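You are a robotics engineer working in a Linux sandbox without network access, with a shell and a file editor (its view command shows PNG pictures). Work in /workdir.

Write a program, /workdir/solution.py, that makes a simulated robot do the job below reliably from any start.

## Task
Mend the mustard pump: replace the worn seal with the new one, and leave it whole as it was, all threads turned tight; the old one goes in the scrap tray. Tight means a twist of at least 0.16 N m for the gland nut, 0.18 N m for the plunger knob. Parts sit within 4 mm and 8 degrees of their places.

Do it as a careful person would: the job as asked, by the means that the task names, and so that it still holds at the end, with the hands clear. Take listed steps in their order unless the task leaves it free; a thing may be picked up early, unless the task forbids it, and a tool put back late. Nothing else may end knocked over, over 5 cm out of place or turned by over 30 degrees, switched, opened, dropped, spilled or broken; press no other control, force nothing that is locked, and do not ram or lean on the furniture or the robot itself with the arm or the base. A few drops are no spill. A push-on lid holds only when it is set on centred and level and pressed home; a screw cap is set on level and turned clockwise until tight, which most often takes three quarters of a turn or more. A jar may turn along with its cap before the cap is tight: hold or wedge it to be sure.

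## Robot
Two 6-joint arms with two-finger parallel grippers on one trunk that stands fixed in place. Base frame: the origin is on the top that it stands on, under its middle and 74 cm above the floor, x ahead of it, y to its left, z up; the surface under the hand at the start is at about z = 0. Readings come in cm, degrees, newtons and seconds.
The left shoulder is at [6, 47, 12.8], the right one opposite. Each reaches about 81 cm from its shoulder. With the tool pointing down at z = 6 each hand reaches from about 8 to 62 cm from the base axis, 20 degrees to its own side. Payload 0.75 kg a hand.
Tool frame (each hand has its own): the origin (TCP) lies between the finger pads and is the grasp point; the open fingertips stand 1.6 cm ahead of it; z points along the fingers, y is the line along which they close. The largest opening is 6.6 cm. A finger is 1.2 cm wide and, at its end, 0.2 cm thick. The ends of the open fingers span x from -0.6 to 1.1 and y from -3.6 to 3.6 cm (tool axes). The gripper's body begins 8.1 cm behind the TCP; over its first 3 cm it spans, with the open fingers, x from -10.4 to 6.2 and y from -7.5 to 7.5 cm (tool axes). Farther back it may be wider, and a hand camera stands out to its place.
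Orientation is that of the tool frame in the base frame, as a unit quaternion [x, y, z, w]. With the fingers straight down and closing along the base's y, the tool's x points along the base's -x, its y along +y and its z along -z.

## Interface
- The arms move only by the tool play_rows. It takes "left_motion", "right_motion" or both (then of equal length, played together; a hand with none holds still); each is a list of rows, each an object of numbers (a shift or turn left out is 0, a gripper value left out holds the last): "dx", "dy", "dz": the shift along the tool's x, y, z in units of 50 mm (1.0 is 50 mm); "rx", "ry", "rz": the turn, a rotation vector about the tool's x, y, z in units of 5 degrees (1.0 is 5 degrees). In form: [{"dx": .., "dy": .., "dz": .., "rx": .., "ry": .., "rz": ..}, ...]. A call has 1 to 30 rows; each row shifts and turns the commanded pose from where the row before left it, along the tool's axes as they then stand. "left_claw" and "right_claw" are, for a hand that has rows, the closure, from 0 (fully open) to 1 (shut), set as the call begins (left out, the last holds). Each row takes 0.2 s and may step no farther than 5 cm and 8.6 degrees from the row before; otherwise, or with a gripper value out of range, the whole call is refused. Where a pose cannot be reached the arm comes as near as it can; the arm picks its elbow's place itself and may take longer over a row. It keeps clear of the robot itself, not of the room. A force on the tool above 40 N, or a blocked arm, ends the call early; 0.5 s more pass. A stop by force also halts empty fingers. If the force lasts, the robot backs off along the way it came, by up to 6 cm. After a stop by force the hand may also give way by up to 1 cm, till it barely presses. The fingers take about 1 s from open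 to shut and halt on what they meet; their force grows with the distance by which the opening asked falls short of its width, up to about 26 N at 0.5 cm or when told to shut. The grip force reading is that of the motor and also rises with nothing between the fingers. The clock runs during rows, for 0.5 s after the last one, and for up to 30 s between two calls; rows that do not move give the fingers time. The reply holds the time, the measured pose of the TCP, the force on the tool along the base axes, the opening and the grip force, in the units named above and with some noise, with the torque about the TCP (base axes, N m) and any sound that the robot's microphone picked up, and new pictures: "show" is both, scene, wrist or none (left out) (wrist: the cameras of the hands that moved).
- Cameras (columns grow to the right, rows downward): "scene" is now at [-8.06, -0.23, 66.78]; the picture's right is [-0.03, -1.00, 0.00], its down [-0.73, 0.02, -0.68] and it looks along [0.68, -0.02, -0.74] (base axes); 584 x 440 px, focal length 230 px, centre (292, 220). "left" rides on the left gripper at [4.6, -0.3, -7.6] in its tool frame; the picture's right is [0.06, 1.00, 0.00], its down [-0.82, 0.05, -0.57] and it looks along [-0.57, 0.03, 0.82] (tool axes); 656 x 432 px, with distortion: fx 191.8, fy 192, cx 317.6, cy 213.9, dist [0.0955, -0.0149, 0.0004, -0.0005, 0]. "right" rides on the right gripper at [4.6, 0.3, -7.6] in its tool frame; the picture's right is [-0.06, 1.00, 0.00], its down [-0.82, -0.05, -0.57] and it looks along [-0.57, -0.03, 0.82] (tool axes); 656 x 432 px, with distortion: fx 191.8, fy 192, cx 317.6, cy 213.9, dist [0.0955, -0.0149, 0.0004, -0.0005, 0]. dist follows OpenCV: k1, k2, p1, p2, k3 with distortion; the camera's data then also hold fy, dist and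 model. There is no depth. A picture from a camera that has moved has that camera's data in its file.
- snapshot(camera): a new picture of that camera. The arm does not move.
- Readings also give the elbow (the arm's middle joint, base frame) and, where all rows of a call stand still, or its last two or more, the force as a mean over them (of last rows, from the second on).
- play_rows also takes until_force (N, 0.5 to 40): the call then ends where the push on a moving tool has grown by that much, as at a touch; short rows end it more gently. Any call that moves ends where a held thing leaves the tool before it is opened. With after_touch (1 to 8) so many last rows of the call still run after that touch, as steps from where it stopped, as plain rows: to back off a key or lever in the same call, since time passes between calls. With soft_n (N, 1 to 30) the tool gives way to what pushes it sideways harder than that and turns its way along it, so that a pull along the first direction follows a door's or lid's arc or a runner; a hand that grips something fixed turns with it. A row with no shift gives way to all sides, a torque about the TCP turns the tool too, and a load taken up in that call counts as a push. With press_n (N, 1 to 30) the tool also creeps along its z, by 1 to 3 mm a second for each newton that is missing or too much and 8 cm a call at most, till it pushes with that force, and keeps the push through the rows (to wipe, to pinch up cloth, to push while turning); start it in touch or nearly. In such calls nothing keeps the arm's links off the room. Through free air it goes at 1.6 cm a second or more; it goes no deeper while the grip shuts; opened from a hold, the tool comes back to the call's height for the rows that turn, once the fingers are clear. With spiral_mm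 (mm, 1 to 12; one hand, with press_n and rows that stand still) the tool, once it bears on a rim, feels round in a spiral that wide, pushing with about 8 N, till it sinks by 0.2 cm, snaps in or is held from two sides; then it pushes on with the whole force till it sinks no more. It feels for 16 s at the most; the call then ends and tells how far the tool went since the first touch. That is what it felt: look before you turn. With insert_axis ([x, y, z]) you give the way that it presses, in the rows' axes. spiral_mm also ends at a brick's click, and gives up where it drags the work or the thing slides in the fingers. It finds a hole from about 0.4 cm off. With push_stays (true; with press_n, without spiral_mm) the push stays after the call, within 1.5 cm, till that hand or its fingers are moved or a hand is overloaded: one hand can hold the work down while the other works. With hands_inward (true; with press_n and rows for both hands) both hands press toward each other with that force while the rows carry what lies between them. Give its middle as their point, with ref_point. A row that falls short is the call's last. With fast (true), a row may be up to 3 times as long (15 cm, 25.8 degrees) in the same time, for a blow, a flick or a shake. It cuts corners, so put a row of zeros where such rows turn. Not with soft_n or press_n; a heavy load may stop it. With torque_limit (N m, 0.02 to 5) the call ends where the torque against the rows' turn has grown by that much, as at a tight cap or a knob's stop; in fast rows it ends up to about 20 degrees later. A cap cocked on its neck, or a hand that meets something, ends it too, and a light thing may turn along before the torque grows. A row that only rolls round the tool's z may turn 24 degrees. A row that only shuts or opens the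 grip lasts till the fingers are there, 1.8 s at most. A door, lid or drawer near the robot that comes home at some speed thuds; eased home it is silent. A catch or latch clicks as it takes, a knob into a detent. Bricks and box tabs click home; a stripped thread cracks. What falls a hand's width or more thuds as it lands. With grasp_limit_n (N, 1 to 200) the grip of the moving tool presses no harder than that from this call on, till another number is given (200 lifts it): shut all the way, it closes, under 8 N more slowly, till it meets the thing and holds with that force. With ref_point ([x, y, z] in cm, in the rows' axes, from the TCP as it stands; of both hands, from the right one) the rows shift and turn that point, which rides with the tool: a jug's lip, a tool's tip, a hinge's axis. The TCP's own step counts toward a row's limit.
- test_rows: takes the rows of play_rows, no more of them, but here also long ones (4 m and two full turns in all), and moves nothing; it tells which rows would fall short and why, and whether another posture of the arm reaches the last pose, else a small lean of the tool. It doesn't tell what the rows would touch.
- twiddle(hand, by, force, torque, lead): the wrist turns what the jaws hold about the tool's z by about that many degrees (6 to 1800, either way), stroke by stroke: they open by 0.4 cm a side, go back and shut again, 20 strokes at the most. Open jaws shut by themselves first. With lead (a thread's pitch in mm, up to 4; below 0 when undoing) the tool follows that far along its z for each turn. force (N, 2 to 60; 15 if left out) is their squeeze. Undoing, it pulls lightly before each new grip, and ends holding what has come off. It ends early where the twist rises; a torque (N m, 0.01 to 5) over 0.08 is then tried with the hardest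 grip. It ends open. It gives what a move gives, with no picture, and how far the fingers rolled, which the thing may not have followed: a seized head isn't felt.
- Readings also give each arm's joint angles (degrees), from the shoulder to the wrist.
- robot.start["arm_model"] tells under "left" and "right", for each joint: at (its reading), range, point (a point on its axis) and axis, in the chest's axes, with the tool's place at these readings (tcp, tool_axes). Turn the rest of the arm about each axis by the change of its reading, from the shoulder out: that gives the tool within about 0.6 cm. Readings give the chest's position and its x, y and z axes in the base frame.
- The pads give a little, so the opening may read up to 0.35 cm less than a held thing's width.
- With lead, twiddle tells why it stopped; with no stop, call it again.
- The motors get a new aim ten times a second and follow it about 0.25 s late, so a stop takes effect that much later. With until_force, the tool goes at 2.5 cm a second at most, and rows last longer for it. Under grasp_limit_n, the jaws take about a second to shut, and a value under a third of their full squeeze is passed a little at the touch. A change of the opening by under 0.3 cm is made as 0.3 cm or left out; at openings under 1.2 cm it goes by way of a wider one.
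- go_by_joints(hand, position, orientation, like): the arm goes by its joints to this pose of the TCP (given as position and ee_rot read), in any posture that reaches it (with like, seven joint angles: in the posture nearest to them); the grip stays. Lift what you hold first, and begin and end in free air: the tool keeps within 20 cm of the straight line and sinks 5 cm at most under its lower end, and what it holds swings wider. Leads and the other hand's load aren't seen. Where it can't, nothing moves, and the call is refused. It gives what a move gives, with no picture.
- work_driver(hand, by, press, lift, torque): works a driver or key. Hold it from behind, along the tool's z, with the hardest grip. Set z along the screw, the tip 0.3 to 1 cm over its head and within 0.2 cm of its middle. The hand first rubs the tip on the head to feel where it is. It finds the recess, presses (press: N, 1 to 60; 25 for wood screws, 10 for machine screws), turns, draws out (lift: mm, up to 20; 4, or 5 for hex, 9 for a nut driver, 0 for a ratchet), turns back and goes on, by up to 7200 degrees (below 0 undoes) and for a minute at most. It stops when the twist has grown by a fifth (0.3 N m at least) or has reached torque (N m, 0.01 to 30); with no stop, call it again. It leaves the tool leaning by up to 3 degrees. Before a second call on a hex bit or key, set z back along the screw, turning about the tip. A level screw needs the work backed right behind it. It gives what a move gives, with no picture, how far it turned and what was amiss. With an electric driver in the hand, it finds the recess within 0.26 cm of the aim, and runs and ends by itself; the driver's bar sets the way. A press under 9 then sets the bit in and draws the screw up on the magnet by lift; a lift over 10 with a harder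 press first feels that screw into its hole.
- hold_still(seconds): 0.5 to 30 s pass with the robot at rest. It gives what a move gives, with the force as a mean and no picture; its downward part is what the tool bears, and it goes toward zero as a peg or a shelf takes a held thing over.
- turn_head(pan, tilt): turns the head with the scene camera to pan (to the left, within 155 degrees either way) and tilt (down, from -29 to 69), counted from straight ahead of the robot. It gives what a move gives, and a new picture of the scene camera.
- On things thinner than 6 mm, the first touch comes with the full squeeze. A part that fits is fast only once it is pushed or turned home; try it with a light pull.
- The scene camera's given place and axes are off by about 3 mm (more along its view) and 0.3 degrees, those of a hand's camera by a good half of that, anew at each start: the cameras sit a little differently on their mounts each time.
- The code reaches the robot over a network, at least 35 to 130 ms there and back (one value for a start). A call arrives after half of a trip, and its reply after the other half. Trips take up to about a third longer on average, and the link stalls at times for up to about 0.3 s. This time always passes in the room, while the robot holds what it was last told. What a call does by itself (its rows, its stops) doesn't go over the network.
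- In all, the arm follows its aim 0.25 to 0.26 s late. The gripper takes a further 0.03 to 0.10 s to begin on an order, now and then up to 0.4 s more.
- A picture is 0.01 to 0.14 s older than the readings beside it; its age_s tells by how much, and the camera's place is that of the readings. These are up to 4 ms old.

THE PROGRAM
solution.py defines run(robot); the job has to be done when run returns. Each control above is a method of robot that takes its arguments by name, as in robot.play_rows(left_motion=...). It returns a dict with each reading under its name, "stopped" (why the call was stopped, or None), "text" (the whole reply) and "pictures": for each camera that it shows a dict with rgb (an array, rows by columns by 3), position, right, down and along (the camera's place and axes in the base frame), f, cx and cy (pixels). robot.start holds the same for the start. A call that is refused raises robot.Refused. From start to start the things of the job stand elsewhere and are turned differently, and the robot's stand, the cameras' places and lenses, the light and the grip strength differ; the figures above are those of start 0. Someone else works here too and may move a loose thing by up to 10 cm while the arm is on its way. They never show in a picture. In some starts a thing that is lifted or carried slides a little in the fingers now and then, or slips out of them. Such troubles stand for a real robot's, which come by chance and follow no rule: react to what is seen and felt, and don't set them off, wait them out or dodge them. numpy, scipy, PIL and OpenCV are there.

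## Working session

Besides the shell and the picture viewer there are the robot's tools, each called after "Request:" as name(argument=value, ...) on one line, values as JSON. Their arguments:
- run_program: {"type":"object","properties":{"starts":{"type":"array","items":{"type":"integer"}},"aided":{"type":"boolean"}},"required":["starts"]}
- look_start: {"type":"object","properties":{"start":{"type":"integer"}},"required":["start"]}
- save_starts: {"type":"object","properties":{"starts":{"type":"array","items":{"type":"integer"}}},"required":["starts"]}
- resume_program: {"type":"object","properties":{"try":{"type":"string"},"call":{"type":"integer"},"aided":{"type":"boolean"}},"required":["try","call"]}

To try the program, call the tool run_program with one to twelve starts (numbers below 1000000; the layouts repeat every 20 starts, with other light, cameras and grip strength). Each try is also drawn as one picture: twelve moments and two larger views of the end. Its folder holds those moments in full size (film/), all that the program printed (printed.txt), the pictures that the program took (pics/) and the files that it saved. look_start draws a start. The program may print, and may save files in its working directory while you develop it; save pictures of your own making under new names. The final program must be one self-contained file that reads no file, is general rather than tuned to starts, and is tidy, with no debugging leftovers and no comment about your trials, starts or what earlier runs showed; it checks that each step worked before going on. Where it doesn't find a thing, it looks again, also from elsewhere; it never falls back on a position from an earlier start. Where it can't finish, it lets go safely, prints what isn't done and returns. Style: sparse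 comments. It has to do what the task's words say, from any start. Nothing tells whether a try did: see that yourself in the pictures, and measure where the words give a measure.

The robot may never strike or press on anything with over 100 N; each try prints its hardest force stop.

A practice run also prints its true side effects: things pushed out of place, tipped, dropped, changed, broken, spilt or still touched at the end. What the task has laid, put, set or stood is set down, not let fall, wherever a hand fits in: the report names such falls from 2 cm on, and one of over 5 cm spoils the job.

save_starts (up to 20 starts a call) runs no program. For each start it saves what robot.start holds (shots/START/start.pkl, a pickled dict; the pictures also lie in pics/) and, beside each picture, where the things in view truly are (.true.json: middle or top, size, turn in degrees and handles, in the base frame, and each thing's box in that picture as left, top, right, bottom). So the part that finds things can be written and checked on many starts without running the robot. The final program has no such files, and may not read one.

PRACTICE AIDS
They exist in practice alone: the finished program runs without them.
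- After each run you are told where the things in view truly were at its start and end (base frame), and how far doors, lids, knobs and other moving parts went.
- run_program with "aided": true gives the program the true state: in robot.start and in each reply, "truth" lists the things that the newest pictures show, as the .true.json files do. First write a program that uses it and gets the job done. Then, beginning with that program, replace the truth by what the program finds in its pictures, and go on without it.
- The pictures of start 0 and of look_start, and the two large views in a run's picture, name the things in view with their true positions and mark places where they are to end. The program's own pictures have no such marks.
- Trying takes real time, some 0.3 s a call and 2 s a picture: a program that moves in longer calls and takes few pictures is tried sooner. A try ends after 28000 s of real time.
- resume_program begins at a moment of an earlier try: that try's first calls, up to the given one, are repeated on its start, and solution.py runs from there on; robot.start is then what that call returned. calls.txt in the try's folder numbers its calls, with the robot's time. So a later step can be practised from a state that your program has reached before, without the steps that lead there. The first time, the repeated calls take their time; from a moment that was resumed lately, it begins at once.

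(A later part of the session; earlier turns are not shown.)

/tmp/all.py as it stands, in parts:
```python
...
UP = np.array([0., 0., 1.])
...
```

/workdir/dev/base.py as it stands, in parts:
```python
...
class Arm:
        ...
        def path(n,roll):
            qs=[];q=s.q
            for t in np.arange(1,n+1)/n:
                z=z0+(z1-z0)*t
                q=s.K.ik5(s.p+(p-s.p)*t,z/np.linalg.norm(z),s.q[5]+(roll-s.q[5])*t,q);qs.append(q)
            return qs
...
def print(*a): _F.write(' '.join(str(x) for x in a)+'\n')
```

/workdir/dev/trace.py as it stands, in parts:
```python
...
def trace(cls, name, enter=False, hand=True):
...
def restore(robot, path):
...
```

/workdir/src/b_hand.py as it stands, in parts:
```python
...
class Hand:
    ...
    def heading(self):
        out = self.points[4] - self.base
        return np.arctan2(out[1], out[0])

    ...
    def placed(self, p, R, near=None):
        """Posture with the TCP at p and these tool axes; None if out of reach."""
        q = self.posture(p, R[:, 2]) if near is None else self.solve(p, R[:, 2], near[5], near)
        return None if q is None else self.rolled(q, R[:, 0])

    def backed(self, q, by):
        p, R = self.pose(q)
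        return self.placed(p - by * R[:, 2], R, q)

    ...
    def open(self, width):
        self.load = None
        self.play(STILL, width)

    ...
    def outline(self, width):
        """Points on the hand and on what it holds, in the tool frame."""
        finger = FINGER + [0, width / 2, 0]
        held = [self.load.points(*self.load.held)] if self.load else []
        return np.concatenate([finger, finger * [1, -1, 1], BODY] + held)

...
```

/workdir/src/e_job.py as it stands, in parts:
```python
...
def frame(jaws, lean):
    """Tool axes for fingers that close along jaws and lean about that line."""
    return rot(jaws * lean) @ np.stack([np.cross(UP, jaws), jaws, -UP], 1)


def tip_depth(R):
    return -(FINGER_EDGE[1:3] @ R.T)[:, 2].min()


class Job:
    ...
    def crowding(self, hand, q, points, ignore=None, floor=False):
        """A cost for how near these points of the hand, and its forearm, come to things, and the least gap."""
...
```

```bash
cd /workdir && for f in dev/mk.sh dev/dbg.py dev/trace.py dev/y1.py dev/y6.py dev/sum.sh dev/sub.py dev/off.py /tmp/v5.py; do echo "## $f"; cat $f; done; ls; ls runs 2>/dev/null | tail -20
```

```text
## dev/mk.sh
#!/bin/bash
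cd /workdir; cat src/[a-z]_*.py dev/dbg.py "$@" > solution.py
## dev/dbg.py
import pickle as _pk, time as _time
np.set_printoptions(precision=2, suppress=True, linewidth=170)
_F = open('dbg.txt', 'w', buffering=1)
LOG = []
VIEWS = []
def dbg(*a): _F.write(' '.join(str(x) for x in a) + '\n')
_STD = ('time_s', 'left_', 'right_', 'chest', 'head', 'left joints', 'right joints', 'stops so far')
def extra(r): return ' | '.join(l for l in r['text'].split('\n') if not l.startswith(_STD))
class Spy:
    def __init__(s, robot): s.r = robot; s.start = robot.start; s.Refused = robot.Refused; LOG.append(robot.start)
    def __getattr__(s, k):
        f = getattr(s.r, k)
        def g(**kw):
            r = f(**kw); LOG.append(r)
            e = extra(r)
            if r['stopped'] or (e and k != 'snapshot' and not kw.get('show')): dbg('   !', len(LOG) - 1, k, r['stopped'], e[:300])
            return r
        return g
def truth(name):
    for r in LOG[::-1]:
        for t in r.get('truth', []):
            if 'centre' in t and name in t['name']: return t
def say(H, text='', *names):
    r = H.reply
    dbg(len(LOG) - 1, H.side[0], 't', r['time_s'], text, 'p', H.p, 'tilt', np.degrees(H.R[:2, 2]), 'roll %.0f' % H.q[5], 'w', H.width, r[H.side + "_grasp_force"], 'F', r[H.side + '_force'], 'Tz', r[H.side + '_torque'][2])
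    for t in r.get('truth', []):
        if 'centre' in t and any(n in t['name'] for n in names): dbg('        ', t['name'], t['centre'], 'yaw', t['yaw'], 'tilt', t['tilt'], t['foot_top_z'])
def draw(view, fits, box=None, s=3):
    im = cv2.resize(view.rgb.astype(np.uint8)[..., ::-1], None, fx=s, fy=s, interpolation=cv2.INTER_CUBIC)
    cs, _ = cv2.findContours(cv2.resize(view.free.astype(np.uint8), None, fx=s, fy=s, interpolation=0), cv2.RETR_LIST, cv2.CHAIN_APPROX_NONE); cv2.drawContours(im, cs, -1, (255, 0, 255), 1)
    for f in fits:
        if f is None or not hasattr(f, 'uv'): continue
        for (u, v), ok in zip(f.uv, f.good): cv2.circle(im, (int((u + .5) * s), int((v + .5) * s)), 1, (0, 255, 0) if ok else (0, 0, 255), -1)
    if box: im = im[int(box[1] * s):int(box[3] * s), int(box[0] * s):int(box[2] * s)]
    return im
def tile(ims, cols, out='/tmp/m.png'):
    h = max(i.shape[0] for i in ims); w = max(i.shape[1] for i in ims)
    ims = [cv2.copyMakeBorder(i, 0, h - i.shape[0], 0, w - i.shape[1], 0) for i in ims]
    while len(ims) % cols: ims.append(ims[0] * 0)
    cv2.imwrite(out, np.vstack([np.hstack(ims[i:i + cols]) for i in range(0, len(ims), cols)]))
_look = Hand.look
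def _look2(s):
    v = _look(s); v.n = len(LOG) - 1
    VIEWS.append(dict(n=v.n, side=s.side, R=v.R, t=v.t, p=s.p, tR=s.R, q=s.q, w=s.width)); return v
Hand.look = _look2
def dump(**kw): _pk.dump(dict(log=LOG, views=VIEWS, **kw), open('log.pkl', 'wb'))
## dev/trace.py
def _short(a):
    if isinstance(a, Part): return a.name
    if isinstance(a, Hand): return a.side
    if isinstance(a, View): return 'view%s' % getattr(a, 'n', '')
    if isinstance(a, Fit): return 'Fit(%s tilt %s lv %s share %s)' % (a.foot, np.degrees(a.axis[:2]), a.levels, a.share)
    if isinstance(a, list) and len(a) > 5: return '[%d]' % len(a)
    if isinstance(a, (tuple, list)): return '(' + ', '.join(_short(x) for x in a) + ')'
    if isinstance(a, dict): return 'reply'
    if isinstance(a, Shape): return 'shape'
    if isinstance(a, float): return '%.2f' % a
    return str(a)
_depth = [0]
JOB = []
def _tr(name):
    t = truth(name.split()[0] if name != 'plunger knob' else 'knob') if name != 'spring' else truth('spring')
    return '' if not t else ' T%s/%s/%s' % (t['centre'], t['tilt'], t['yaw'])
def trace(cls, name, enter=False, hand=True):
    f = getattr(cls, name)
    def g(s, *a, **k):
        if enter: dbg(' ' * _depth[0] + '> %s %s' % (name, _short(a)))
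        _depth[0] += 1
        try: r = f(s, *a, **k)
        except Trouble as e:
            _depth[0] -= 1; dbg(' ' * _depth[0] + '!! %s: %s' % (name, e)); raise
        _depth[0] -= 1
        if not enter:
            H = s if isinstance(s, Hand) else (s.active or s.hands[0]) if isinstance(s, Job) else None
            parts = [x for x in a if isinstance(x, Part)] or ([H.load] if H and H.load else [])
            ex = ''
            for p in parts:
                ex += ' s%.2f' % getattr(p, 'score', 0) * (name == 'examine') + ' [%s]' % ('held %s %s' % (p.held[0], '%.0f' % p.slant(p.held[1])) if H and H.load is p else 'lv %.2f' % p.level if p.level is not None else 'at %s %s' % (p.centre, p.axis)) + _tr(p.name)
            if H and hand: ex += ' p %s r %.0f w %s Fz %s Tz %s' % (H.p, H.q[5], H.width, H.reply[H.side + '_force'][2], H.reply[H.side + '_torque'][2])
            dbg(' ' * _depth[0] + '%d t%.0f %s%s -> %s%s' % (len(LOG) - 1, LOG[-1]['time_s'], name, _short([x for x in a if not isinstance(x, (Part, Hand))]), _short(r) if r is not None else '', ex))
        return r
    setattr(cls, name, g)
for _n in ('survey', 'calibrate', 'pick', 'find', 'set_down', 'fetch', 'take_off', 'remove', 'scrap', 'put_on', 'install', 'screw_on', 'recover', 'inspect'): trace(Job, _n, True)
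for _n in ('see_whole_pump', 'see_pump', 'see_load', 'examine', 'stance', 'hover', 'tighten', 'on_rod', 'spot_part'): trace(Job, _n, hand=False)
for _n in ('stroke', 'close_on'): trace(Job, _n)
trace(Hand, 'open')
_cal = Hand.calibrate
def _cal2(s, fits, foot):
    try: r = _cal(s, fits, foot); return r
    finally: dbg('  cal', s.side, s.fix, 'misfit %.3f' % s.misfit, [f.share for f in fits])
Hand.calibrate = _cal2
_move = Hand.move
def _move2(s, p, *a, **k):
    _move(s, p, *a, **k)
    if k.get('touching'): dbg(' ' * _depth[0] + '%d touch to %s err %s Fz %s' % (len(LOG) - 1, p, s.p - p, s.reply[s.side + '_force'][2]))
Hand.move = _move2
def state(job):
    out = dict(table=job.table, worker=job.worker and job.worker.side, active=job.active and job.active.side, n=len(LOG) - 1,
               parts=[{k: v for k, v in p.__dict__.items() if k in ('level', 'centre', 'axis', 'held')} for p in job.parts],
               hands=[{k: (v.name if k == 'load' and v else v) for k, v in h.__dict__.items() if k not in ('robot', 'reply')} for h in job.hands])
    out['table'] = {k: (v.__dict__ if isinstance(v, Plate) else v) for k, v in job.table.__dict__.items() if k != 'first'}
    return out
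def checkpoint(job, name): _pk.dump(state(job), open('cp_%s.pkl' % name.replace(' ', '_'), 'wb')); dbg('== checkpoint', name, 'call', len(LOG) - 1)
def restore(robot, path):
    d = _pk.load(open(path, 'rb'))
    class Rb: start = _pk.load(open('/workdir/shots/0/start.pkl', 'rb'))
    job = Job(Rb); job.robot = robot; T = d['table']
    if 'tray_axes' in T: T['tray'] = dict(middle=T['tray'], axes=T.pop('tray_axes'))
    for k, v in T.items():
        if isinstance(v, dict): getattr(job.table, k).__dict__.update(v)
        else: setattr(job.table, k, v)
    for p, s in zip(job.parts, d['parts']): p.__dict__.update({k: s[k] for k in ('level', 'centre', 'axis', 'held')})
    for h, s in zip(job.hands, d['hands']):
        h.__dict__.update(s); h.along = s.get('along', -UP); h.robot = robot; h.take(robot.start)
        h.load = next((p for p in job.parts if p.name == s['load']), None)
    job.worker, job.active = (next((h for h in job.hands if h.side == d[k]), None) for k in ('worker', 'active'))
    import os
    first = os.path.dirname(path) + '/first.pkl'
    if os.path.exists(first): job.table.first = View(_pk.load(open(first, 'rb')))
    return job
_survey = Job.survey
def _survey2(s):
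    v = _survey(s)
    if s.table.first is v: _pk.dump(LOG[-1]['pictures']['scene'], open('first.pkl', 'wb'))
    v.n = len(LOG) - 1
    return v
Job.survey = _survey2
trace(Hand, 'feel')
## dev/y1.py
RESUME = None
_run = run
def run(robot):
    import traceback
    robot = Spy(robot); job = restore(robot, RESUME[0]) if RESUME else Job(robot)
    steps = job.steps()
    try:
        for i, st in enumerate(steps):
            if RESUME and i < RESUME[1]: continue
            checkpoint(job, '%d' % i); dbg('==== ', st[0])
            if not job.attempt(*st[1:]):
                job.attempt(job.recover); job.attempt(job.go_home); print('NOT DONE', st[0]); break
            if i == 0: dbg('pump', job.table.pump, job.table.spout, 'seal', job.seal.centre, 'worker', job.worker.side)
        else: print('DONE')
        print('calls', len(LOG), 'time', LOG[-1]['time_s'])
    except Exception: print(traceback.format_exc())
    finally: dump()
## dev/y6.py
CP, SEED, N = '/workdir/runs/031_start11/cp_6.pkl', 1, 12
def run(robot):
    global TRIES
    import traceback
    TRIES = 3
    robot = Spy(robot); job = restore(robot, CP); H = job.worker
    rng = np.random.default_rng(SEED); lost = []
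    order = [job.spring, job.bush, job.nut, job.knob, job.seal, job.spring]
    def drop(part):
        job.fetch(H, part, upright=False)
        for _ in range(20):
            r, th = rng.choice([1, 2, 3, 4.5, 6, 7.5]), rng.uniform(0, 360)
            q = H.posture(job.table.pump + r * heading(th) + 24.6 * UP, roll=rng.uniform(-150, 150))
            if q is not None: break
        job.travel(H, q); H.open(part.width + 1.6); part.centre = None
        H.play([STILL[0]] * 10)
        dbg('DROP', part.name, r, '%.0f' % th, 'pump', job.table.pump)
    try:
        job.survey()
        for i in range(N):
            part = order[i % len(order)]
            if part in lost: continue
            dbg('==== trial', i, part.name)
            if not job.attempt(drop, part): lost.append(part); print('NO FETCH', i, part.name); continue
            job.recover(); dbg('LANDED', _tr(part.name)); t0 = LOG[-1]['time_s']; where = _tr(part.name)
            ok = job.attempt(job.remove, part)
            print('trial', i, part.name, where, 'OK' if ok else 'FAILED', '%.0f s' % (LOG[-1]['time_s'] - t0), _tr(part.name))
            if not ok: lost.append(part); job.attempt(job.recover)
            checkpoint(job, 't%d' % i)
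    except Exception: print(traceback.format_exc())
    finally: dump()
## dev/sum.sh
#!/bin/bash
# short digest of a run
for d in "$@"; do echo "######## $d"; cat runs/$d/printed.txt | cut -c1-200; grep -E "^====|!!|   ! |feel|tighten|worker|cal " runs/$d/dbg.txt | grep -v "^ *!! \(install\|remove\|scrap\|take_off\|fetch\|pick\|set_down\)" | cut -c1-170; done
## dev/sub.py
def sub(p, pairs):
    s=open(p).read()
    for a,b in pairs:
        assert s.count(a)==1,(p,a,s.count(a))
        s=s.replace(a,b)
    open(p,'w').write(s)
## dev/off.py
# offline use: from off import *
import os, sys, pickle, glob
os.chdir('/tmp')
for _f in sorted(glob.glob('/workdir/src/[a-z]_*.py')) + ['/workdir/dev/dbg.py']: exec(compile(open(_f).read(), _f, 'exec'))
class Run:
    def __init__(s, name):
        d = pickle.load(open(glob.glob(f'/workdir/runs/{name}*/log.pkl')[0], 'rb')); s.d = d; s.log = d['log']; s.meta = {m['n']: m for m in d['views']}
    def view(s, n):
        m = s.meta[n]; v = View(s.log[n]['pictures'][m['side']], m['R'], m['t']); v.q = m['q']; v.p, v.tR, v.width, v.n = m['p'], m['tR'], m['w'], n
        v.free = ~v.shadow([m["p"] + ((FINGER_HULL + [0, m["w"] / 2, 0]) * [1, side, 1]) @ m["tR"].T for side in (-1, 1)], 3)
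        return v
    def truth(s, n, name):
        for r in s.log[n::-1]:
            for t in r.get('truth', []):
                if 'centre' in t and name in t['name']: return t
def label(im, t):
    im = im.copy(); cv2.putText(im, str(t), (3, 16), 0, 0.55, (0, 0, 0), 3); cv2.putText(im, str(t), (3, 16), 0, 0.55, (0, 255, 0), 1); return im
## /tmp/v5.py
import sys; sys.path.insert(0,'/workdir/dev')
from off import *
# v5.py scale box run:n run:n ...
S=float(sys.argv[1]); x0,y0,x1,y1=map(int,sys.argv[2].split(',')); cols=int(sys.argv[3])
ims=[]; runs={}
for a in sys.argv[4:]:
    rn,ns=a.split(':')
    if rn not in runs: runs={rn:Run(rn)}
    for n in ns.split(','):
        v=runs[rn].view(int(n)); ims.append(label(cv2.resize(v.rgb.astype(np.uint8)[y0:y1,x0:x1,::-1],None,fx=S,fy=S,interpolation=cv2.INTER_CUBIC),rn+' '+n))
tile(ims,cols)
dev
pics
runs
shots
solution.py
src
start0
021_start25
021_start26
021_start27
021_start28
021_start29
022_start22
023_start22
024_start22
025_start23
026_start22
027_start22
028_start0
028_start3
029_start3
030_start3
031_start0
031_start11
031_start5
031_start6
032_start11
```

```bash
cd /workdir/runs/032_start11 && cat printed.txt | cut -c1-220; ls; grep -n "==== trial" dbg.txt; ls -la log.pkl
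```

```text
Trouble: the right arm was stopped: stopped in row 15 (right hand): the force on the tool passed its limit at 44 N (the readings are from after the stop); the commanded pose is now the measured one
Trouble: the right arm was stopped: stopped in row 15 (right hand): the force on the tool passed its limit at 40 N (the readings are from after the stop); the commanded pose is now the measured one
Trouble: the right arm was stopped: stopped in row 15 (right hand): the force on the tool passed its limit at 46 N (the readings are from after the stop); the commanded pose is now the measured one
trial 0 spring  T[32.9, -3.9, 12.5]/0/23.0 FAILED 38 s  T[32.9, -3.9, 12.5]/0/23.0
numpy/_core/fromnumeric.py:3860: RuntimeWarning: Mean of empty slice.
  return _methods._mean(a, axis=axis, dtype=dtype,
numpy/_core/_methods.py:144: RuntimeWarning: invalid value encountered in divide
  ret = ret.dtype.type(ret / rcount)
numpy/_core/_methods.py:136: RuntimeWarning: invalid value encountered in divide
  ret = um.true_divide(
trial 1 bush  T[35.5, -13.9, 0.6]/180/78.0 OK 61 s  T[28.6, -17.6, 0.6]/180/79.0
trial 2 gland nut  T[36.0, -29.5, 1.9]/0/-102.0 OK 71 s  T[36.0, -29.5, 1.9]/0/-102.0
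Trouble: the plunger knob is not where it was set down
Trouble: the plunger knob is not to be found
Trouble: the plunger knob is not to be found
trial 3 plunger knob  T[19.3, -17.6, 1.1]/0/-63.0 FAILED 463 s  T[19.3, -17.6, 1.1]/0/-63.0
Trouble: the new seal is not to be found
Trouble: the new seal is not to be found
Trouble: the new seal is not to be found
trial 4 new seal  T[5.2, -16.3, 0.5]/0/119.0 FAILED 305 s  T[5.2, -16.3, 0.5]/0/119.0
trial 7 bush  T[31.0, -10.5, 0.6]/0/101.0 OK 149 s  T[7.7, -20.2, 0.6]/0/163.0
Trouble: the right arm was stopped: stopped in row 4 (right hand): the force on the tool passed its limit at 40 N (the readings are from after the stop); the commanded pose is now the measured one
trial 8 gland nut  T[31.9, 0.0, 12.4]/180/27.0 OK 189 s  T[39.2, 10.4, 2.2]/90/149.0
calls.txt
cp_t0.pkl
cp_t1.pkl
cp_t2.pkl
cp_t3.pkl
cp_t4.pkl
cp_t7.pkl
cp_t8.pkl
dbg.txt
film
film.png
log.pkl
pics
printed.txt
solution.py
2:==== trial 0 spring
51:==== trial 1 bush
86:==== trial 2 gland nut
124:==== trial 3 plunger knob
245:==== trial 4 new seal
345:==== trial 7 bush
396:==== trial 8 gland nut
-rw-r--r-- 1 agent agent 130867856 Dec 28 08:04 log.pkl
```

```bash
cd /workdir/runs/032_start11 && sed -n '245,520p' dbg.txt | cut -c1-210
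```

```text
==== trial 4 new seal
> fetch (right, new seal)
 > pick (right, new seal)
  > find (right, new seal)
    236 t1246 open(4.23) ->  p [ 25.86 -46.88  32.85] r 2 w 4.18 Fz -3.7 Tz 0.0
     238 t1254 spot_part(view238, 14) -> ([  5.41 -16.46   0.5 ]) [at [  5.49 -16.17   0.5 ] [0. 0. 1.]] T[5.2, -16.3, 0.5]/0/119.0
    238 t1254 examine(view238) -> True s1.81 [at [  5.43 -16.45   0.56] [0. 0. 1.]] T[5.2, -16.3, 0.5]/0/119.0
   238 t1254 hover() -> [ 89.63   4.74 127.44   2.04  48.27  82.54] [at [  5.43 -16.45   0.56] [0. 0. 1.]] T[5.2, -16.3, 0.5]/0/119.0
  242 t1263 close_on([  5.43 -16.45   0.56], [0. 0. 1.], 10) ->  [held [ 0.35 -0.    1.35] -0] T[5.2, -16.3, 0.5]/0/119.0 p [  5.74 -16.19   1.92] r 83 w 2.58 Fz 13.8 Tz -0.03
   ! 245 play_rows None heard: thud
245 t1272 open(4.23) ->  p [21.89 -4.87 24.28] r -51 w 4.22 Fz -8.7 Tz -0.01
DROP new seal 7.5 194 pump [29.65 -2.91  0.  ]
> recover ()
 > survey ()
LANDED  T[5.2, -16.3, 0.5]/0/119.0
> remove (new seal)
 > pick (right, new seal)
  > find (right, new seal)
   > survey ()
   250 t1284 spot_part(view250) -> ([23.69 -7.91  0.5 ]) [at [23.69 -7.91  0.5 ] [0. 0. 1.]] T[5.2, -16.3, 0.5]/0/119.0
   250 t1284 hover() ->  [at [23.69 -7.91  0.5 ] [0. 0. 1.]] T[5.2, -16.3, 0.5]/0/119.0
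    253 t1296 see_pump(view253) -> Fit([29.69 -3.33 -0.06] tilt [ 0.   -0.01] lv [10.4] share [0.93])
   253 t1296 on_rod() -> False [at [23.69 -7.91  0.5 ] [0. 0. 1.]] T[5.2, -16.3, 0.5]/0/119.0
   259 t1310 spot_part(view255) -> () [at None [0. 0. 1.]] T[5.2, -16.3, 0.5]/0/119.0
   259 t1310 spot_part(view257) -> ([23.23 -8.4   0.5 ]) [at [23.23 -8.4   0.5 ] [0. 0. 1.]] T[5.2, -16.3, 0.5]/0/119.0
     262 t1328 spot_part(view262, 14) -> ([23.11 -7.89  0.5 ]) [at [23.23 -8.4   0.5 ] [0. 0. 1.]] T[5.2, -16.3, 0.5]/0/119.0
    262 t1328 examine(view262) -> True s1.88 [at [23.27 -7.63  0.58] [0. 0. 1.]] T[5.2, -16.3, 0.5]/0/119.0
   262 t1328 hover() ->  [at [23.27 -7.63  0.58] [0. 0. 1.]] T[5.2, -16.3, 0.5]/0/119.0
   262 t1328 spot_part(view259) -> () [at None [0. 0. 1.]] T[5.2, -16.3, 0.5]/0/119.0
   264 t1338 spot_part(view264) -> ([23.58 -8.28  0.5 ]) [at [23.58 -8.28  0.5 ] [0. 0. 1.]] T[5.2, -16.3, 0.5]/0/119.0
   266 t1343 spot_part(view266) -> ([23.6  -8.24  0.5 ]) [at [23.6  -8.24  0.5 ] [0. 0. 1.]] T[5.2, -16.3, 0.5]/0/119.0
   268 t1351 spot_part(view268) -> ([23.48 -8.47  0.5 ]) [at [23.48 -8.47  0.5 ] [0. 0. 1.]] T[5.2, -16.3, 0.5]/0/119.0
   271 t1358 spot_part(view271) -> ([22.98 -7.51  0.5 ]) [at [22.98 -7.51  0.5 ] [0. 0. 1.]] T[5.2, -16.3, 0.5]/0/119.0
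   273 t1362 spot_part(view273) -> () [at None [0. 0. 1.]] T[5.2, -16.3, 0.5]/0/119.0
   275 t1369 spot_part(view275) -> () [at None [0. 0. 1.]] T[5.2, -16.3, 0.5]/0/119.0
   277 t1376 spot_part(view277) -> () [at None [0. 0. 1.]] T[5.2, -16.3, 0.5]/0/119.0
   279 t1380 spot_part(view) -> ([23.46 -7.77  0.5 ]) [at [23.46 -7.77  0.5 ] [0. 0. 1.]] T[5.2, -16.3, 0.5]/0/119.0
   280 t1382 spot_part(view) -> ([23.59 -8.18  0.5 ]) [at [23.59 -8.18  0.5 ] [0. 0. 1.]] T[5.2, -16.3, 0.5]/0/119.0
  !! find: the new seal is not to be found
 !! pick: the new seal is not to be found
!! remove: the new seal is not to be found
> recover ()
 > survey ()
> remove (new seal)
 > pick (right, new seal)
  > find (right, new seal)
   > survey ()
   282 t1386 spot_part(view282) -> ([23.66 -7.88  0.5 ]) [at [23.66 -7.88  0.5 ] [0. 0. 1.]] T[5.2, -16.3, 0.5]/0/119.0
   282 t1386 hover() ->  [at [23.66 -7.88  0.5 ] [0. 0. 1.]] T[5.2, -16.3, 0.5]/0/119.0
    285 t1398 see_pump(view285) -> Fit([29.71 -3.38 -0.06] tilt [-0.   -0.01] lv [10.4] share [0.84])
   285 t1398 on_rod() -> False [at [23.66 -7.88  0.5 ] [0. 0. 1.]] T[5.2, -16.3, 0.5]/0/119.0
   291 t1413 spot_part(view287) -> () [at None [0. 0. 1.]] T[5.2, -16.3, 0.5]/0/119.0
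   291 t1413 spot_part(view289) -> ([23.16 -8.38  0.5 ]) [at [23.16 -8.38  0.5 ] [0. 0. 1.]] T[5.2, -16.3, 0.5]/0/119.0
     294 t1431 spot_part(view294, 14) -> ([23.03 -7.84  0.5 ]) [at [23.16 -8.38  0.5 ] [0. 0. 1.]] T[5.2, -16.3, 0.5]/0/119.0
    294 t1431 examine(view294) -> True s1.86 [at [23.27 -7.59  0.59] [0. 0. 1.]] T[5.2, -16.3, 0.5]/0/119.0
   294 t1431 hover() ->  [at [23.27 -7.59  0.59] [0. 0. 1.]] T[5.2, -16.3, 0.5]/0/119.0
   294 t1431 spot_part(view291) -> () [at None [0. 0. 1.]] T[5.2, -16.3, 0.5]/0/119.0
   296 t1441 spot_part(view296) -> ([23.52 -8.29  0.5 ]) [at [23.52 -8.29  0.5 ] [0. 0. 1.]] T[5.2, -16.3, 0.5]/0/119.0
   298 t1446 spot_part(view298) -> ([23.61 -8.25  0.5 ]) [at [23.61 -8.25  0.5 ] [0. 0. 1.]] T[5.2, -16.3, 0.5]/0/119.0
   300 t1453 spot_part(view300) -> ([23.4  -8.44  0.5 ]) [at [23.4  -8.44  0.5 ] [0. 0. 1.]] T[5.2, -16.3, 0.5]/0/119.0
   303 t1461 spot_part(view303) -> ([22.91 -7.47  0.5 ]) [at [22.91 -7.47  0.5 ] [0. 0. 1.]] T[5.2, -16.3, 0.5]/0/119.0
   305 t1465 spot_part(view305) -> () [at None [0. 0. 1.]] T[5.2, -16.3, 0.5]/0/119.0
   307 t1472 spot_part(view307) -> () [at None [0. 0. 1.]] T[5.2, -16.3, 0.5]/0/119.0
   309 t1479 spot_part(view309) -> () [at None [0. 0. 1.]] T[5.2, -16.3, 0.5]/0/119.0
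   311 t1484 spot_part(view) -> ([23.5  -7.79  0.5 ]) [at [23.5  -7.79  0.5 ] [0. 0. 1.]] T[5.2, -16.3, 0.5]/0/119.0
   312 t1486 spot_part(view) -> ([23.7  -8.13  0.5 ]) [at [23.7  -8.13  0.5 ] [0. 0. 1.]] T[5.2, -16.3, 0.5]/0/119.0
  !! find: the new seal is not to be found
 !! pick: the new seal is not to be found
!! remove: the new seal is not to be found
> recover ()
 > survey ()
> remove (new seal)
 > pick (right, new seal)
  > find (right, new seal)
   > survey ()
   314 t1489 spot_part(view314) -> ([23.75 -7.89  0.5 ]) [at [23.75 -7.89  0.5 ] [0. 0. 1.]] T[5.2, -16.3, 0.5]/0/119.0
   314 t1489 hover() ->  [at [23.75 -7.89  0.5 ] [0. 0. 1.]] T[5.2, -16.3, 0.5]/0/119.0
    317 t1501 see_pump(view317) -> Fit([29.68 -3.34 -0.06] tilt [ 0.   -0.01] lv [10.4] share [0.86])
   317 t1501 on_rod() -> False [at [23.75 -7.89  0.5 ] [0. 0. 1.]] T[5.2, -16.3, 0.5]/0/119.0
   323 t1516 spot_part(view319) -> () [at None [0. 0. 1.]] T[5.2, -16.3, 0.5]/0/119.0
   323 t1516 spot_part(view321) -> ([23.24 -8.35  0.5 ]) [at [23.24 -8.35  0.5 ] [0. 0. 1.]] T[5.2, -16.3, 0.5]/0/119.0
     326 t1533 spot_part(view326, 14) -> ([23.09 -7.89  0.5 ]) [at [23.24 -8.35  0.5 ] [0. 0. 1.]] T[5.2, -16.3, 0.5]/0/119.0
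    326 t1533 examine(view326) -> True s1.87 [at [23.3  -7.61  0.59] [0. 0. 1.]] T[5.2, -16.3, 0.5]/0/119.0
   326 t1533 hover() ->  [at [23.3  -7.61  0.59] [0. 0. 1.]] T[5.2, -16.3, 0.5]/0/119.0
   326 t1533 spot_part(view323) -> () [at None [0. 0. 1.]] T[5.2, -16.3, 0.5]/0/119.0
   328 t1543 spot_part(view328) -> ([23.56 -8.31  0.5 ]) [at [23.56 -8.31  0.5 ] [0. 0. 1.]] T[5.2, -16.3, 0.5]/0/119.0
   330 t1548 spot_part(view330) -> ([23.63 -8.27  0.5 ]) [at [23.63 -8.27  0.5 ] [0. 0. 1.]] T[5.2, -16.3, 0.5]/0/119.0
   332 t1555 spot_part(view332) -> ([23.47 -8.51  0.5 ]) [at [23.47 -8.51  0.5 ] [0. 0. 1.]] T[5.2, -16.3, 0.5]/0/119.0
   335 t1563 spot_part(view335) -> ([22.91 -7.51  0.5 ]) [at [22.91 -7.51  0.5 ] [0. 0. 1.]] T[5.2, -16.3, 0.5]/0/119.0
   337 t1567 spot_part(view337) -> () [at None [0. 0. 1.]] T[5.2, -16.3, 0.5]/0/119.0
   339 t1574 spot_part(view339) -> () [at None [0. 0. 1.]] T[5.2, -16.3, 0.5]/0/119.0
   341 t1580 spot_part(view341) -> () [at None [0. 0. 1.]] T[5.2, -16.3, 0.5]/0/119.0
   343 t1585 spot_part(view) -> ([23.44 -7.83  0.5 ]) [at [23.44 -7.83  0.5 ] [0. 0. 1.]] T[5.2, -16.3, 0.5]/0/119.0
   344 t1587 spot_part(view) -> ([23.73 -8.17  0.5 ]) [at [23.73 -8.17  0.5 ] [0. 0. 1.]] T[5.2, -16.3, 0.5]/0/119.0
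  !! find: the new seal is not to be found
 !! pick: the new seal is not to be found
!! remove: the new seal is not to be found
> recover ()
 > survey ()
== checkpoint t4 call 345
==== trial 7 bush
> fetch (right, bush)
 > pick (right, bush)
  > find (right, bush)
     347 t1598 spot_part(view347, 14) -> ([ 28.53 -17.76   0.6 ], [ 24.34 -10.55   0.6 ]) [at [ 28.5  -17.6    0.51] [0. 0. 1.]] T[28.6, -17.6, 0.6]/180/79.0
    347 t1598 examine(view347) -> True s1.63 [at [ 28.63 -17.72   0.55] [0. 0. 1.]] T[28.6, -17.6, 0.6]/180/79.0
   347 t1598 hover() -> [ 51.14  14.24 113.72   2.04  52.5  144.05] [at [ 28.63 -17.72   0.55] [0. 0. 1.]] T[28.6, -17.6, 0.6]/180/79.0
  352 t1608 close_on([ 28.63 -17.72   0.55], [0. 0. 1.], 10) ->  [held [0.19 0.   1.15] -0] T[28.4, -17.6, 0.6]/180/77.0 p [ 28.44 -17.91   1.7 ] r 144 w 2.39 Fz 10.1 Tz -0.01
   ! 356 play_rows None heard: thud, thud
356 t1620 open(4.03) ->  p [30.57 -8.58 24.36] r -59 w 3.99 Fz 3.7 Tz 0.0
DROP bush 6.0 284 pump [29.68 -2.93  0.  ]
> recover ()
 > survey ()
LANDED  T[31.0, -10.5, 0.6]/0/101.0
> remove (bush)
 > pick (right, bush)
  > find (right, bush)
   > survey ()
   361 t1631 spot_part(view361) -> [8] [at [ 8.58 73.31  0.6 ] [0. 0. 1.]] T[31.0, -10.5, 0.6]/0/101.0
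    362 t1635 open(4.03) ->  p [25.29 47.27 33.43] r -1 w 3.99 Fz 2.6 Tz -0.05
     364 t1643 spot_part(view364, 14) -> () [at [ 8.58 73.31  0.6 ] [0. 0. 1.]] T[31.0, -10.5, 0.6]/0/101.0
    364 t1643 examine(view364) -> False s0.00 [at [ 8.58 73.31  0.6 ] [0. 0. 1.]] T[31.0, -10.5, 0.6]/0/101.0
   364 t1643 hover() ->  [at [ 8.58 73.31  0.6 ] [0. 0. 1.]] T[31.0, -10.5, 0.6]/0/101.0
     368 t1663 spot_part(view368, 14) -> () [at [ 23.18 -26.82   0.6 ] [0. 0. 1.]] T[31.0, -10.5, 0.6]/0/101.0
    368 t1663 examine(view368) -> False s0.00 [at [ 23.18 -26.82   0.6 ] [0. 0. 1.]] T[31.0, -10.5, 0.6]/0/101.0
   368 t1663 hover() ->  [at [ 23.18 -26.82   0.6 ] [0. 0. 1.]] T[31.0, -10.5, 0.6]/0/101.0
   368 t1663 hover() ->  [at [ -6.34 -63.72   0.6 ] [0. 0. 1.]] T[31.0, -10.5, 0.6]/0/101.0
    371 t1679 see_pump(view371) -> Fit([29.72 -3.32 -0.05] tilt [-0.   -0.01] lv [10.4] share [0.85])
   371 t1679 on_rod() -> False [at [ -6.34 -63.72   0.6 ] [0. 0. 1.]] T[31.0, -10.5, 0.6]/0/101.0
   377 t1694 spot_part(view373) -> ([18.7  44.61  0.6 ], [5.39 5.08 0.6 ]) [at [18.7  44.61  0.6 ] [0. 0. 1.]] T[31.0, -10.5, 0.6]/0/101.0
     380 t1707 spot_part(view380, 14) -> () [at [18.7  44.61  0.6 ] [0. 0. 1.]] T[31.0, -10.5, 0.6]/0/101.0
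    380 t1707 examine(view380) -> False s0.00 [at [18.7  44.61  0.6 ] [0. 0. 1.]] T[31.0, -10.5, 0.6]/0/101.0
   380 t1707 hover() ->  [at [18.7  44.61  0.6 ] [0. 0. 1.]] T[31.0, -10.5, 0.6]/0/101.0
     382 t1721 spot_part(view382, 14) -> () [at [5.39 5.08 0.6 ] [0. 0. 1.]] T[31.0, -10.5, 0.6]/0/101.0
    382 t1721 examine(view382) -> False s0.00 [at [5.39 5.08 0.6 ] [0. 0. 1.]] T[31.0, -10.5, 0.6]/0/101.0
   382 t1721 hover() ->  [at [5.39 5.08 0.6 ] [0. 0. 1.]] T[31.0, -10.5, 0.6]/0/101.0
   382 t1721 spot_part(view375) -> ([ 31.12 -11.43   0.6 ], [34.33 -4.4  11.  ]) [at [ 31.12 -11.43   0.6 ] [0. 0. 1.]] T[31.0, -10.5, 0.6]/0/101.0
     385 t1742 spot_part(view385, 14) -> () [at [ 31.12 -11.43   0.6 ] [0. 0. 1.]] T[31.0, -10.5, 0.6]/0/101.0
    385 t1742 examine(view385) -> True s1.03 [at [ 30.83 -10.54   0.63] [0. 0. 1.]] T[31.0, -10.5, 0.6]/0/101.0
     387 t1750 spot_part(view387, 14) -> ([21.61 -4.53  0.6 ]) [at [ 30.83 -10.54   0.63] [0. 0. 1.]] T[31.0, -10.5, 0.6]/0/101.0
    387 t1750 examine(view387) -> True s1.17 [at [ 30.85 -10.27   0.61] [0. 0. 1.]] T[31.0, -10.5, 0.6]/0/101.0
   387 t1750 hover() -> [  38.17   18.81  127.26   98.76   38.78 -133.66] [at [ 30.85 -10.27   0.61] [0. 0. 1.]] T[31.0, -10.5, 0.6]/0/101.0
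  391 t1761 close_on([ 30.85 -10.27   0.61], [0. 0. 1.], 10) ->  [held [0.68 0.   1.44] -52] T[31.1, -10.5, 0.6]/0/101.0 p [ 30.91 -11.     2.03] r -133 w 2.39 Fz 1.8 Tz -0.05
 > set_down (right, [20])
  392 t1762 stance([20]) -> [  48.37    9.89  144.05   64.71   61.37 -148.61] [held [0.68 0.   1.44] -52] T[31.0, -12.2, 4.5]/0/101.0
  394 t1771 see_load(view394) -> 0.40 [held [0.68 0.   1.44] -52] T[7.9, -20.7, 4.4]/1/162.0
  396 touch to [  8.13 -20.86   1.72] err [-0.    0.16  0.33] Fz 12.1
  398 t1777 open(4.03) ->  p [  8.12 -20.67   2.06] r -149 w 3.99 Fz -5.2 Tz -0.13
   400 t1779 spot_part(view400, 14) -> ([  5.89 -19.47   0.6 ]) [at [  7.48 -20.31   0.63] [0. 0. 1.]] T[7.7, -20.2, 0.6]/0/163.0
  400 t1779 examine(view400) -> True s0.79 [at [  7.15 -20.19   0.61] [0. 0. 1.]] T[7.7, -20.2, 0.6]/0/163.0
== checkpoint t7 call 400
==== trial 8 gland nut
> fetch (right, gland nut)
 > pick (right, gland nut)
  > find (right, gland nut)
    401 t1783 open(5.81) ->  p [ 11.12 -22.17   4.87] r -144 w 5.78 Fz -6.4 Tz -0.11
     404 t1793 spot_part(view404, 14) -> ([ 34.99 -31.99   1.9 ]) [at [ 34.71 -30.91   2.01] [-0.04  1.    0.  ]] T[34.8, -30.9, 2.2]/90/1.0
    404 t1793 examine(view404) -> True s1.71 [at [ 34.96 -31.07   2.19] [-0.01  1.    0.  ]] T[34.8, -30.9, 2.2]/90/1.0
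   404 t1793 hover() -> [ 44.22  24.4  105.47 -24.52  80.42 -31.69] [at [ 34.96 -31.07   2.19] [-0.01  1.    0.  ]] T[34.8, -30.9, 2.2]/90/1.0
  407 t1798 close_on([ 34.96 -31.07   2.19], [-0.01  1.    0.  ], 20) ->  [held [ 0.32 -0.    0.76] -52] T[34.7, -30.9, 2.1]/90/0.0 p [ 34.9  -30.35   2.59] r -31 w 4.18 Fz 5.5 Tz -0.15
   ! 410 play_rows None heard: thud
410 t1805 open(5.81) ->  p [29.95 -2.59 24.4 ] r -30 w 5.78 Fz 7.6 Tz 0.08
DROP gland nut 1.0 48 pump [29.71 -3.32  0.  ]
> recover ()
 > survey ()
LANDED  T[31.9, 0.0, 12.4]/180/27.0
> remove (gland nut)
 > pick (right, gland nut)
  > find (right, gland nut)
   > survey ()
   416 t1817 spot_part(view416) -> ([  6.95 -69.03   1.9 ], [ 6.6  74.02  1.9 ], [43.11  1.16  1.9 ], [ 91.85 -62.72   1.9 ], [29.33  0.95 12.3 ]) [at [  6.95 -69.03   1.9 ] [-0.01  1.    0.  ]] T[31.9, 0.0, 12
   416 t1817 hover() ->  [at [  6.95 -69.03   1.9 ] [0. 0. 1.]] T[31.9, 0.0, 12.4]/180/27.0
    417 t1824 open(5.81) ->  p [25.88 46.98 32.79] r -1 w 5.81 Fz -3.4 Tz 0.06
     419 t1831 spot_part(view419, 14) -> () [at [ 6.6  74.02  1.9 ] [0. 0. 1.]] T[31.9, 0.0, 12.4]/180/27.0
    419 t1831 examine(view419) -> False s0.00 [at [ 6.6  74.02  1.9 ] [0. 0. 1.]] T[31.9, 0.0, 12.4]/180/27.0
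   419 t1831 hover() ->  [at [ 6.6  74.02  1.9 ] [0. 0. 1.]] T[31.9, 0.0, 12.4]/180/27.0
     422 t1847 spot_part(view422, 14) -> () [at [43.11  1.16  1.9 ] [0. 0. 1.]] T[31.9, 0.0, 12.4]/180/27.0
    422 t1847 examine(view422) -> False s0.00 [at [43.11  1.16  1.9 ] [0. 0. 1.]] T[31.9, 0.0, 12.4]/180/27.0
   422 t1847 hover() ->  [at [43.11  1.16  1.9 ] [0. 0. 1.]] T[31.9, 0.0, 12.4]/180/27.0
    426 t1865 see_pump(view426) -> Fit([29.72 -3.34 -0.05] tilt [ 0.01 -0.01] lv [10.4] share [0.86])
   426 t1865 on_rod() -> False [at [43.11  1.16  1.9 ] [0. 0. 1.]] T[31.9, 0.0, 12.4]/180/27.0
   432 t1878 spot_part(view428) -> ([ 17.04 -54.28   1.9 ], [33.07 -1.32 12.3 ]) [at [ 17.04 -54.28   1.9 ] [0. 0. 1.]] T[31.9, 0.0, 12.4]/180/27.0
   432 t1878 hover() ->  [at [ 17.04 -54.28   1.9 ] [0. 0. 1.]] T[31.9, 0.0, 12.4]/180/27.0
     435 t1897 spot_part(view435, 14) -> ([32.68 -0.17 12.3 ]) [at [33.07 -1.32 12.3 ] [0. 0. 1.]] T[31.9, 0.0, 12.4]/180/27.0
    435 t1897 examine(view435) -> True s1.14 [at [32.62 -0.48 12.58] [-0.84 -0.54 -0.  ]] T[31.9, 0.0, 12.4]/180/27.0
     439 t1918 spot_part(view439, 14) -> ([33.2  -1.19 12.3 ]) [at [32.62 -0.48 12.58] [-0.84 -0.54 -0.  ]] T[31.9, 0.0, 12.4]/180/27.0
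    439 t1918 examine(view439) -> True s1.10 [at [32.72 -1.07 12.58] [-0.86 -0.51 -0.  ]] T[31.9, 0.0, 12.4]/180/27.0
   439 t1918 hover() -> [  59.1    37.07   52.38    2.05   91.01 -148.77] [at [32.72 -1.07 12.58] [-0.86 -0.51 -0.  ]] T[31.9, 0.0, 12.4]/180/27.0
   ! 442 play_rows stopped in row 4 (right hand): the force on the tool passed its limit at 40 N (the readings are from after the stop); the commanded pose is now the measured one stopped in row 4 (right hand):
 !! pick: the right arm was stopped: stopped in row 4 (right hand): the force on the tool passed its limit at 40 N (the readings are from after the stop); the commanded pose is now the measured one
!! remove: the right arm was stopped: stopped in row 4 (right hand): the force on the tool passed its limit at 40 N (the readings are from after the stop); the commanded pose is now the measured one
> recover ()
 > survey ()
> remove (gland nut)
 > pick (right, gland nut)
  > find (right, gland nut)
     450 t1951 spot_part(view450, 14) -> ([32.88 -0.98 12.3 ]) [at [32.72 -1.07 12.58] [-0.86 -0.51 -0.  ]] T[31.9, 0.0, 12.4]/180/26.0
    450 t1951 examine(view450) -> True s1.39 [at [32.04 -0.21 12.53] [-0. -0. -1.]] T[31.9, 0.0, 12.4]/180/26.0
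     454 t1970 spot_part(view454, 14) -> ([32.71 -0.11 12.3 ]) [at [32.04 -0.21 12.53] [-0. -0. -1.]] T[31.9, 0.0, 12.4]/180/26.0
    454 t1970 examine(view454) -> True s1.43 [at [32.01  0.3  12.37] [-0. -0. -1.]] T[31.9, 0.0, 12.4]/180/26.0
   454 t1970 hover() -> [45.54 32.4  70.02 43.21 76.79 93.03] [at [32.01  0.3  12.37] [-0. -0. -1.]] T[31.9, 0.0, 12.4]/180/26.0
  459 t1980 close_on([32.01  0.3  12.37], [-0. -0. -1.], 20) ->  [held [ 0.3  -0.    0.41] -142] T[31.8, 0.0, 12.5]/180/26.0 p [32.23  0.75 12.51] r 93 w 4.26 Fz 3.3 Tz -0.12
 > set_down (left, [20])
  460 t1982 stance([20]) -> [  27.12   37.14   90.2    61.66   69.88 -116.35] [held [ 0.3  -0.    0.41] -142] T[32.9, 1.2, 16.1]/179/27.0
  463 t1997 see_load(view463) -> 0.97 [held [ 0.39 -0.04  0.3 ] -142] T[38.8, 10.6, 5.9]/89/149.0
  465 touch to [39.03 10.98  2.34] err [-0.05 -0.08  0.28] Fz 6.5
  467 t2002 open(5.81) ->  p [38.95 10.93  2.62] r -117 w 5.81 Fz -2.1 Tz 0.21
   469 t2005 spot_part(view469, 14) -> () [at [38.93 10.95  2.12] [-0.52 -0.86  0.  ]] T[39.2, 10.4, 2.2]/90/149.0
  469 t2005 examine(view469) -> True s1.49 [at [39.18 10.64  2.17] [-0.52 -0.85  0.  ]] T[39.2, 10.4, 2.2]/90/149.0
== checkpoint t8 call 469
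```

```bash
cd /workdir && python /tmp/v5.py 1 0,0,656,432 2 032:435,439,450,454 && cat > /tmp/g1.py <<'EOF'
import sys; sys.path.insert(0,'/workdir/dev')
from off import *
exec(open('/workdir/dev/trace.py').read().split('for _n in')[0])
src=open('/workdir/dev/trace.py').read()
exec(src[src.index('def state'):src.index('_survey = ')])
_pk=pickle
class Rb: start=pickle.load(open('/workdir/shots/0/start.pkl','rb'))
job=restore(Rb,'/workdir/runs/032_start11/cp_t4.pkl')
print(job.table.pump, job.table.spout, [(p.name,p.level,p.centre) for p in job.parts])
part=job.seal; part.centre=np.array([23.3,-7.6,.58]); part.axis=UP
import time
for hand in job.hands:
    print(hand.side, hand.range)
    floor=0
    for lean in (20,-25,38,-52):
        row=[]
        for turn in range(0,360,20):
            R=frame(heading(turn),lean)
            p=part.centre-R@[.3,0,part.hold-part.height/2]; p[2]=max(p[2],floor+.2+tip_depth(R))
            q=hand.placed(p,R)
            if q is None: row.append('  -  '); continue
            back=hand.backed(q,7)
            g=job.crowding(hand,q,hand.outline(4.2),part)[1]
            row.append('%4.1f%s'%(g,'b' if back is None else 'r' if max(abs(q[5]),abs(back[5]))>=166 else 'j' if abs(q-back).max()>=40 else ' '))
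        print(lean,' '.join(row))
EOF
python /tmp/g1.py
```

```text
[29.68 -2.93  0.  ] [-1.  0.  0.] [('worn seal', None, array([26.74, 25.05,  0.85])), ('new seal', None, None), ('bush', None, array([ 28.5 , -17.6 ,   0.51])), ('gland nut', None, array([ 34.71, -30.91,   2.01])), ('spring', None, array([  2.91, -70.3 ,   1.95])), ('plunger knob', None, array([ 13.54, -12.74,   1.39]))]
left [[-175.  175.]
 [-104.   70.]
 [   2.  178.]
 [-175.  175.]
 [  10.  126.]
 [-175.  175.]]
20   -     -     -     -     -   -4.9b -5.1  -4.1  -4.2  -5.2  -4.2r -3.5  -2.4  -1.3  -1.3  -1.1b   -     -  
-25 -5.0  -4.3  -3.5  -2.8  -1.4  -1.4  -1.4b   -     -     -     -     -     -     -   -5.2b -4.8  -4.3  -4.0 
38   -     -     -     -     -     -   -5.0  -5.0  -5.8  -5.8  -4.2  -2.8  -2.9  -3.0  -1.3    -     -     -  
-52 -5.8    -   -2.2  -6.2  -5.4  -2.1    -     -     -     -     -     -     -     -     -   -5.5  -5.5  -5.7 
right [[-175.  175.]
 [-104.   70.]
 [   2.  178.]
 [-175.  175.]
 [  10.  126.]
 [-175.  175.]]
20 -1.1  -3.2  -4.0  -4.6  -5.1  -4.0  -5.1  -4.1  -4.2  -5.2  -4.3  -3.5  -2.4  -1.3  -1.3  -1.1  -1.4  -0.2r
-25 -5.0  -4.3  -3.5  -2.8  -1.4  -1.4  -1.4  -1.0  -1.0  -1.5  -3.0  -3.7  -4.6  -4.6  -4.3  -4.8  -4.3  -4.3r
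38 -0.4  -1.6  -3.7  -4.9  -5.2  -5.2  -5.0  -5.0b -5.8b -5.8b -4.2  -2.8  -2.9  -3.0  -1.3  -1.2  -0.4    -  
-52   -   -3.8b -2.2  -6.2  -5.4  -2.1  -2.2  -1.9  -0.3r -0.3  -1.2  -3.1  -4.8  -5.3  -5.5  -5.5b   -     -  
```

View /tmp/m.png

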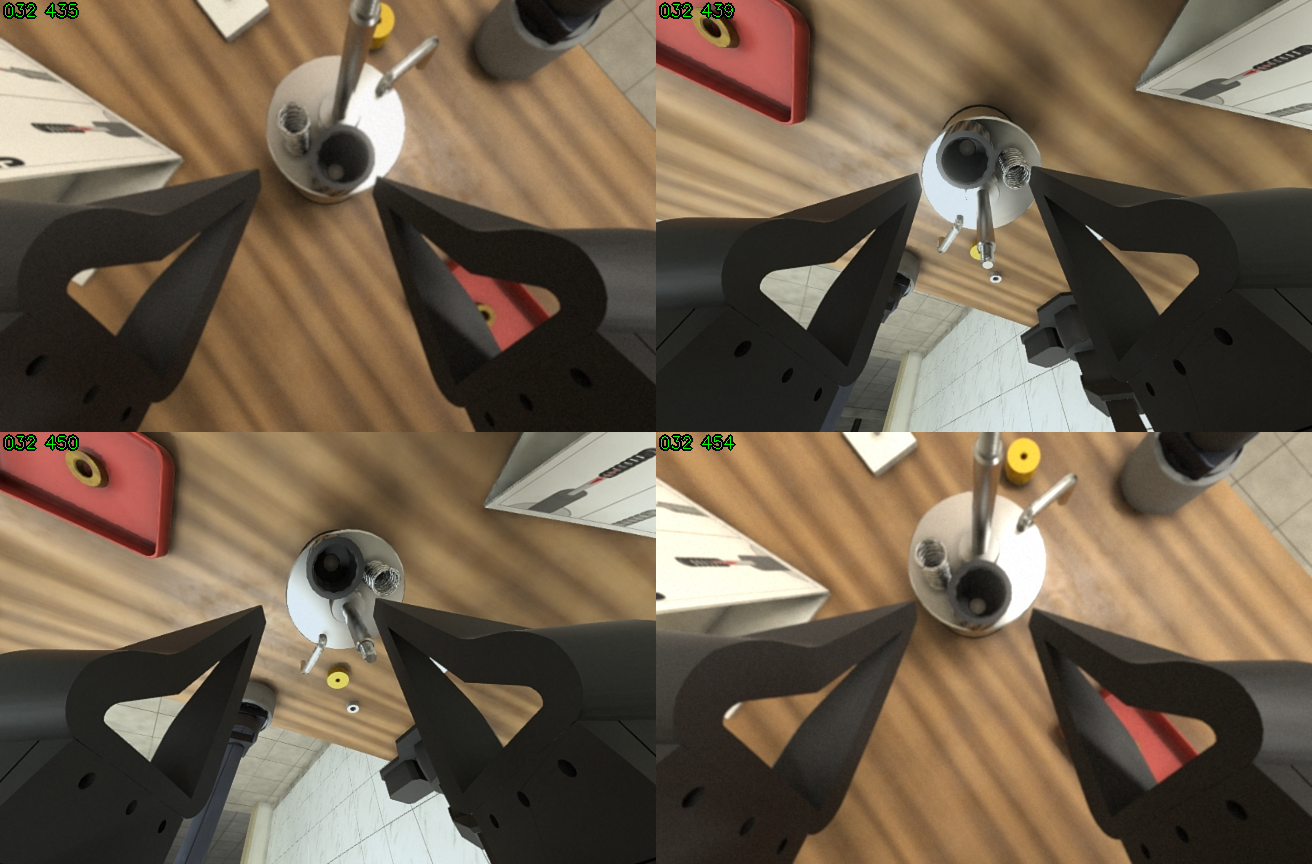

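```bash
cd /workdir && ls runs/031_start11/film runs/031_start11/pics | head -40; python -c "
import cv2,glob
for f in sorted(glob.glob('runs/031_start11/film/*'))[:3]: print(f, cv2.imread(f).shape if f.endswith('png') or f.endswith('jpg') else '')"
```

```text
runs/031_start11/film:
00_0s.png
01_37s.png
02_76s.png
03_115s.png
04_174s.png
05_243s.png
06_303s.png
07_424s.png
08_585s.png
09_732s.png
10_858s.png
11_973s.png

runs/031_start11/pics:
000_left.json
000_left.png
000_right.json
000_right.png
000_scene.json
000_scene.png
004_scene.json
004_scene.png
006_left.json
006_left.png
009_left.json
009_left.png
011_left.json
011_left.png
015_right.json
015_right.png
018_right.json
018_right.png
021_right.json
021_right.png
024_right.json
024_right.png
027_right.json
027_right.png
030_right.json
runs/031_start11/film/00_0s.png (400, 640, 3)
runs/031_start11/film/01_37s.png (400, 640, 3)
runs/031_start11/film/02_76s.png (400, 640, 3)
```

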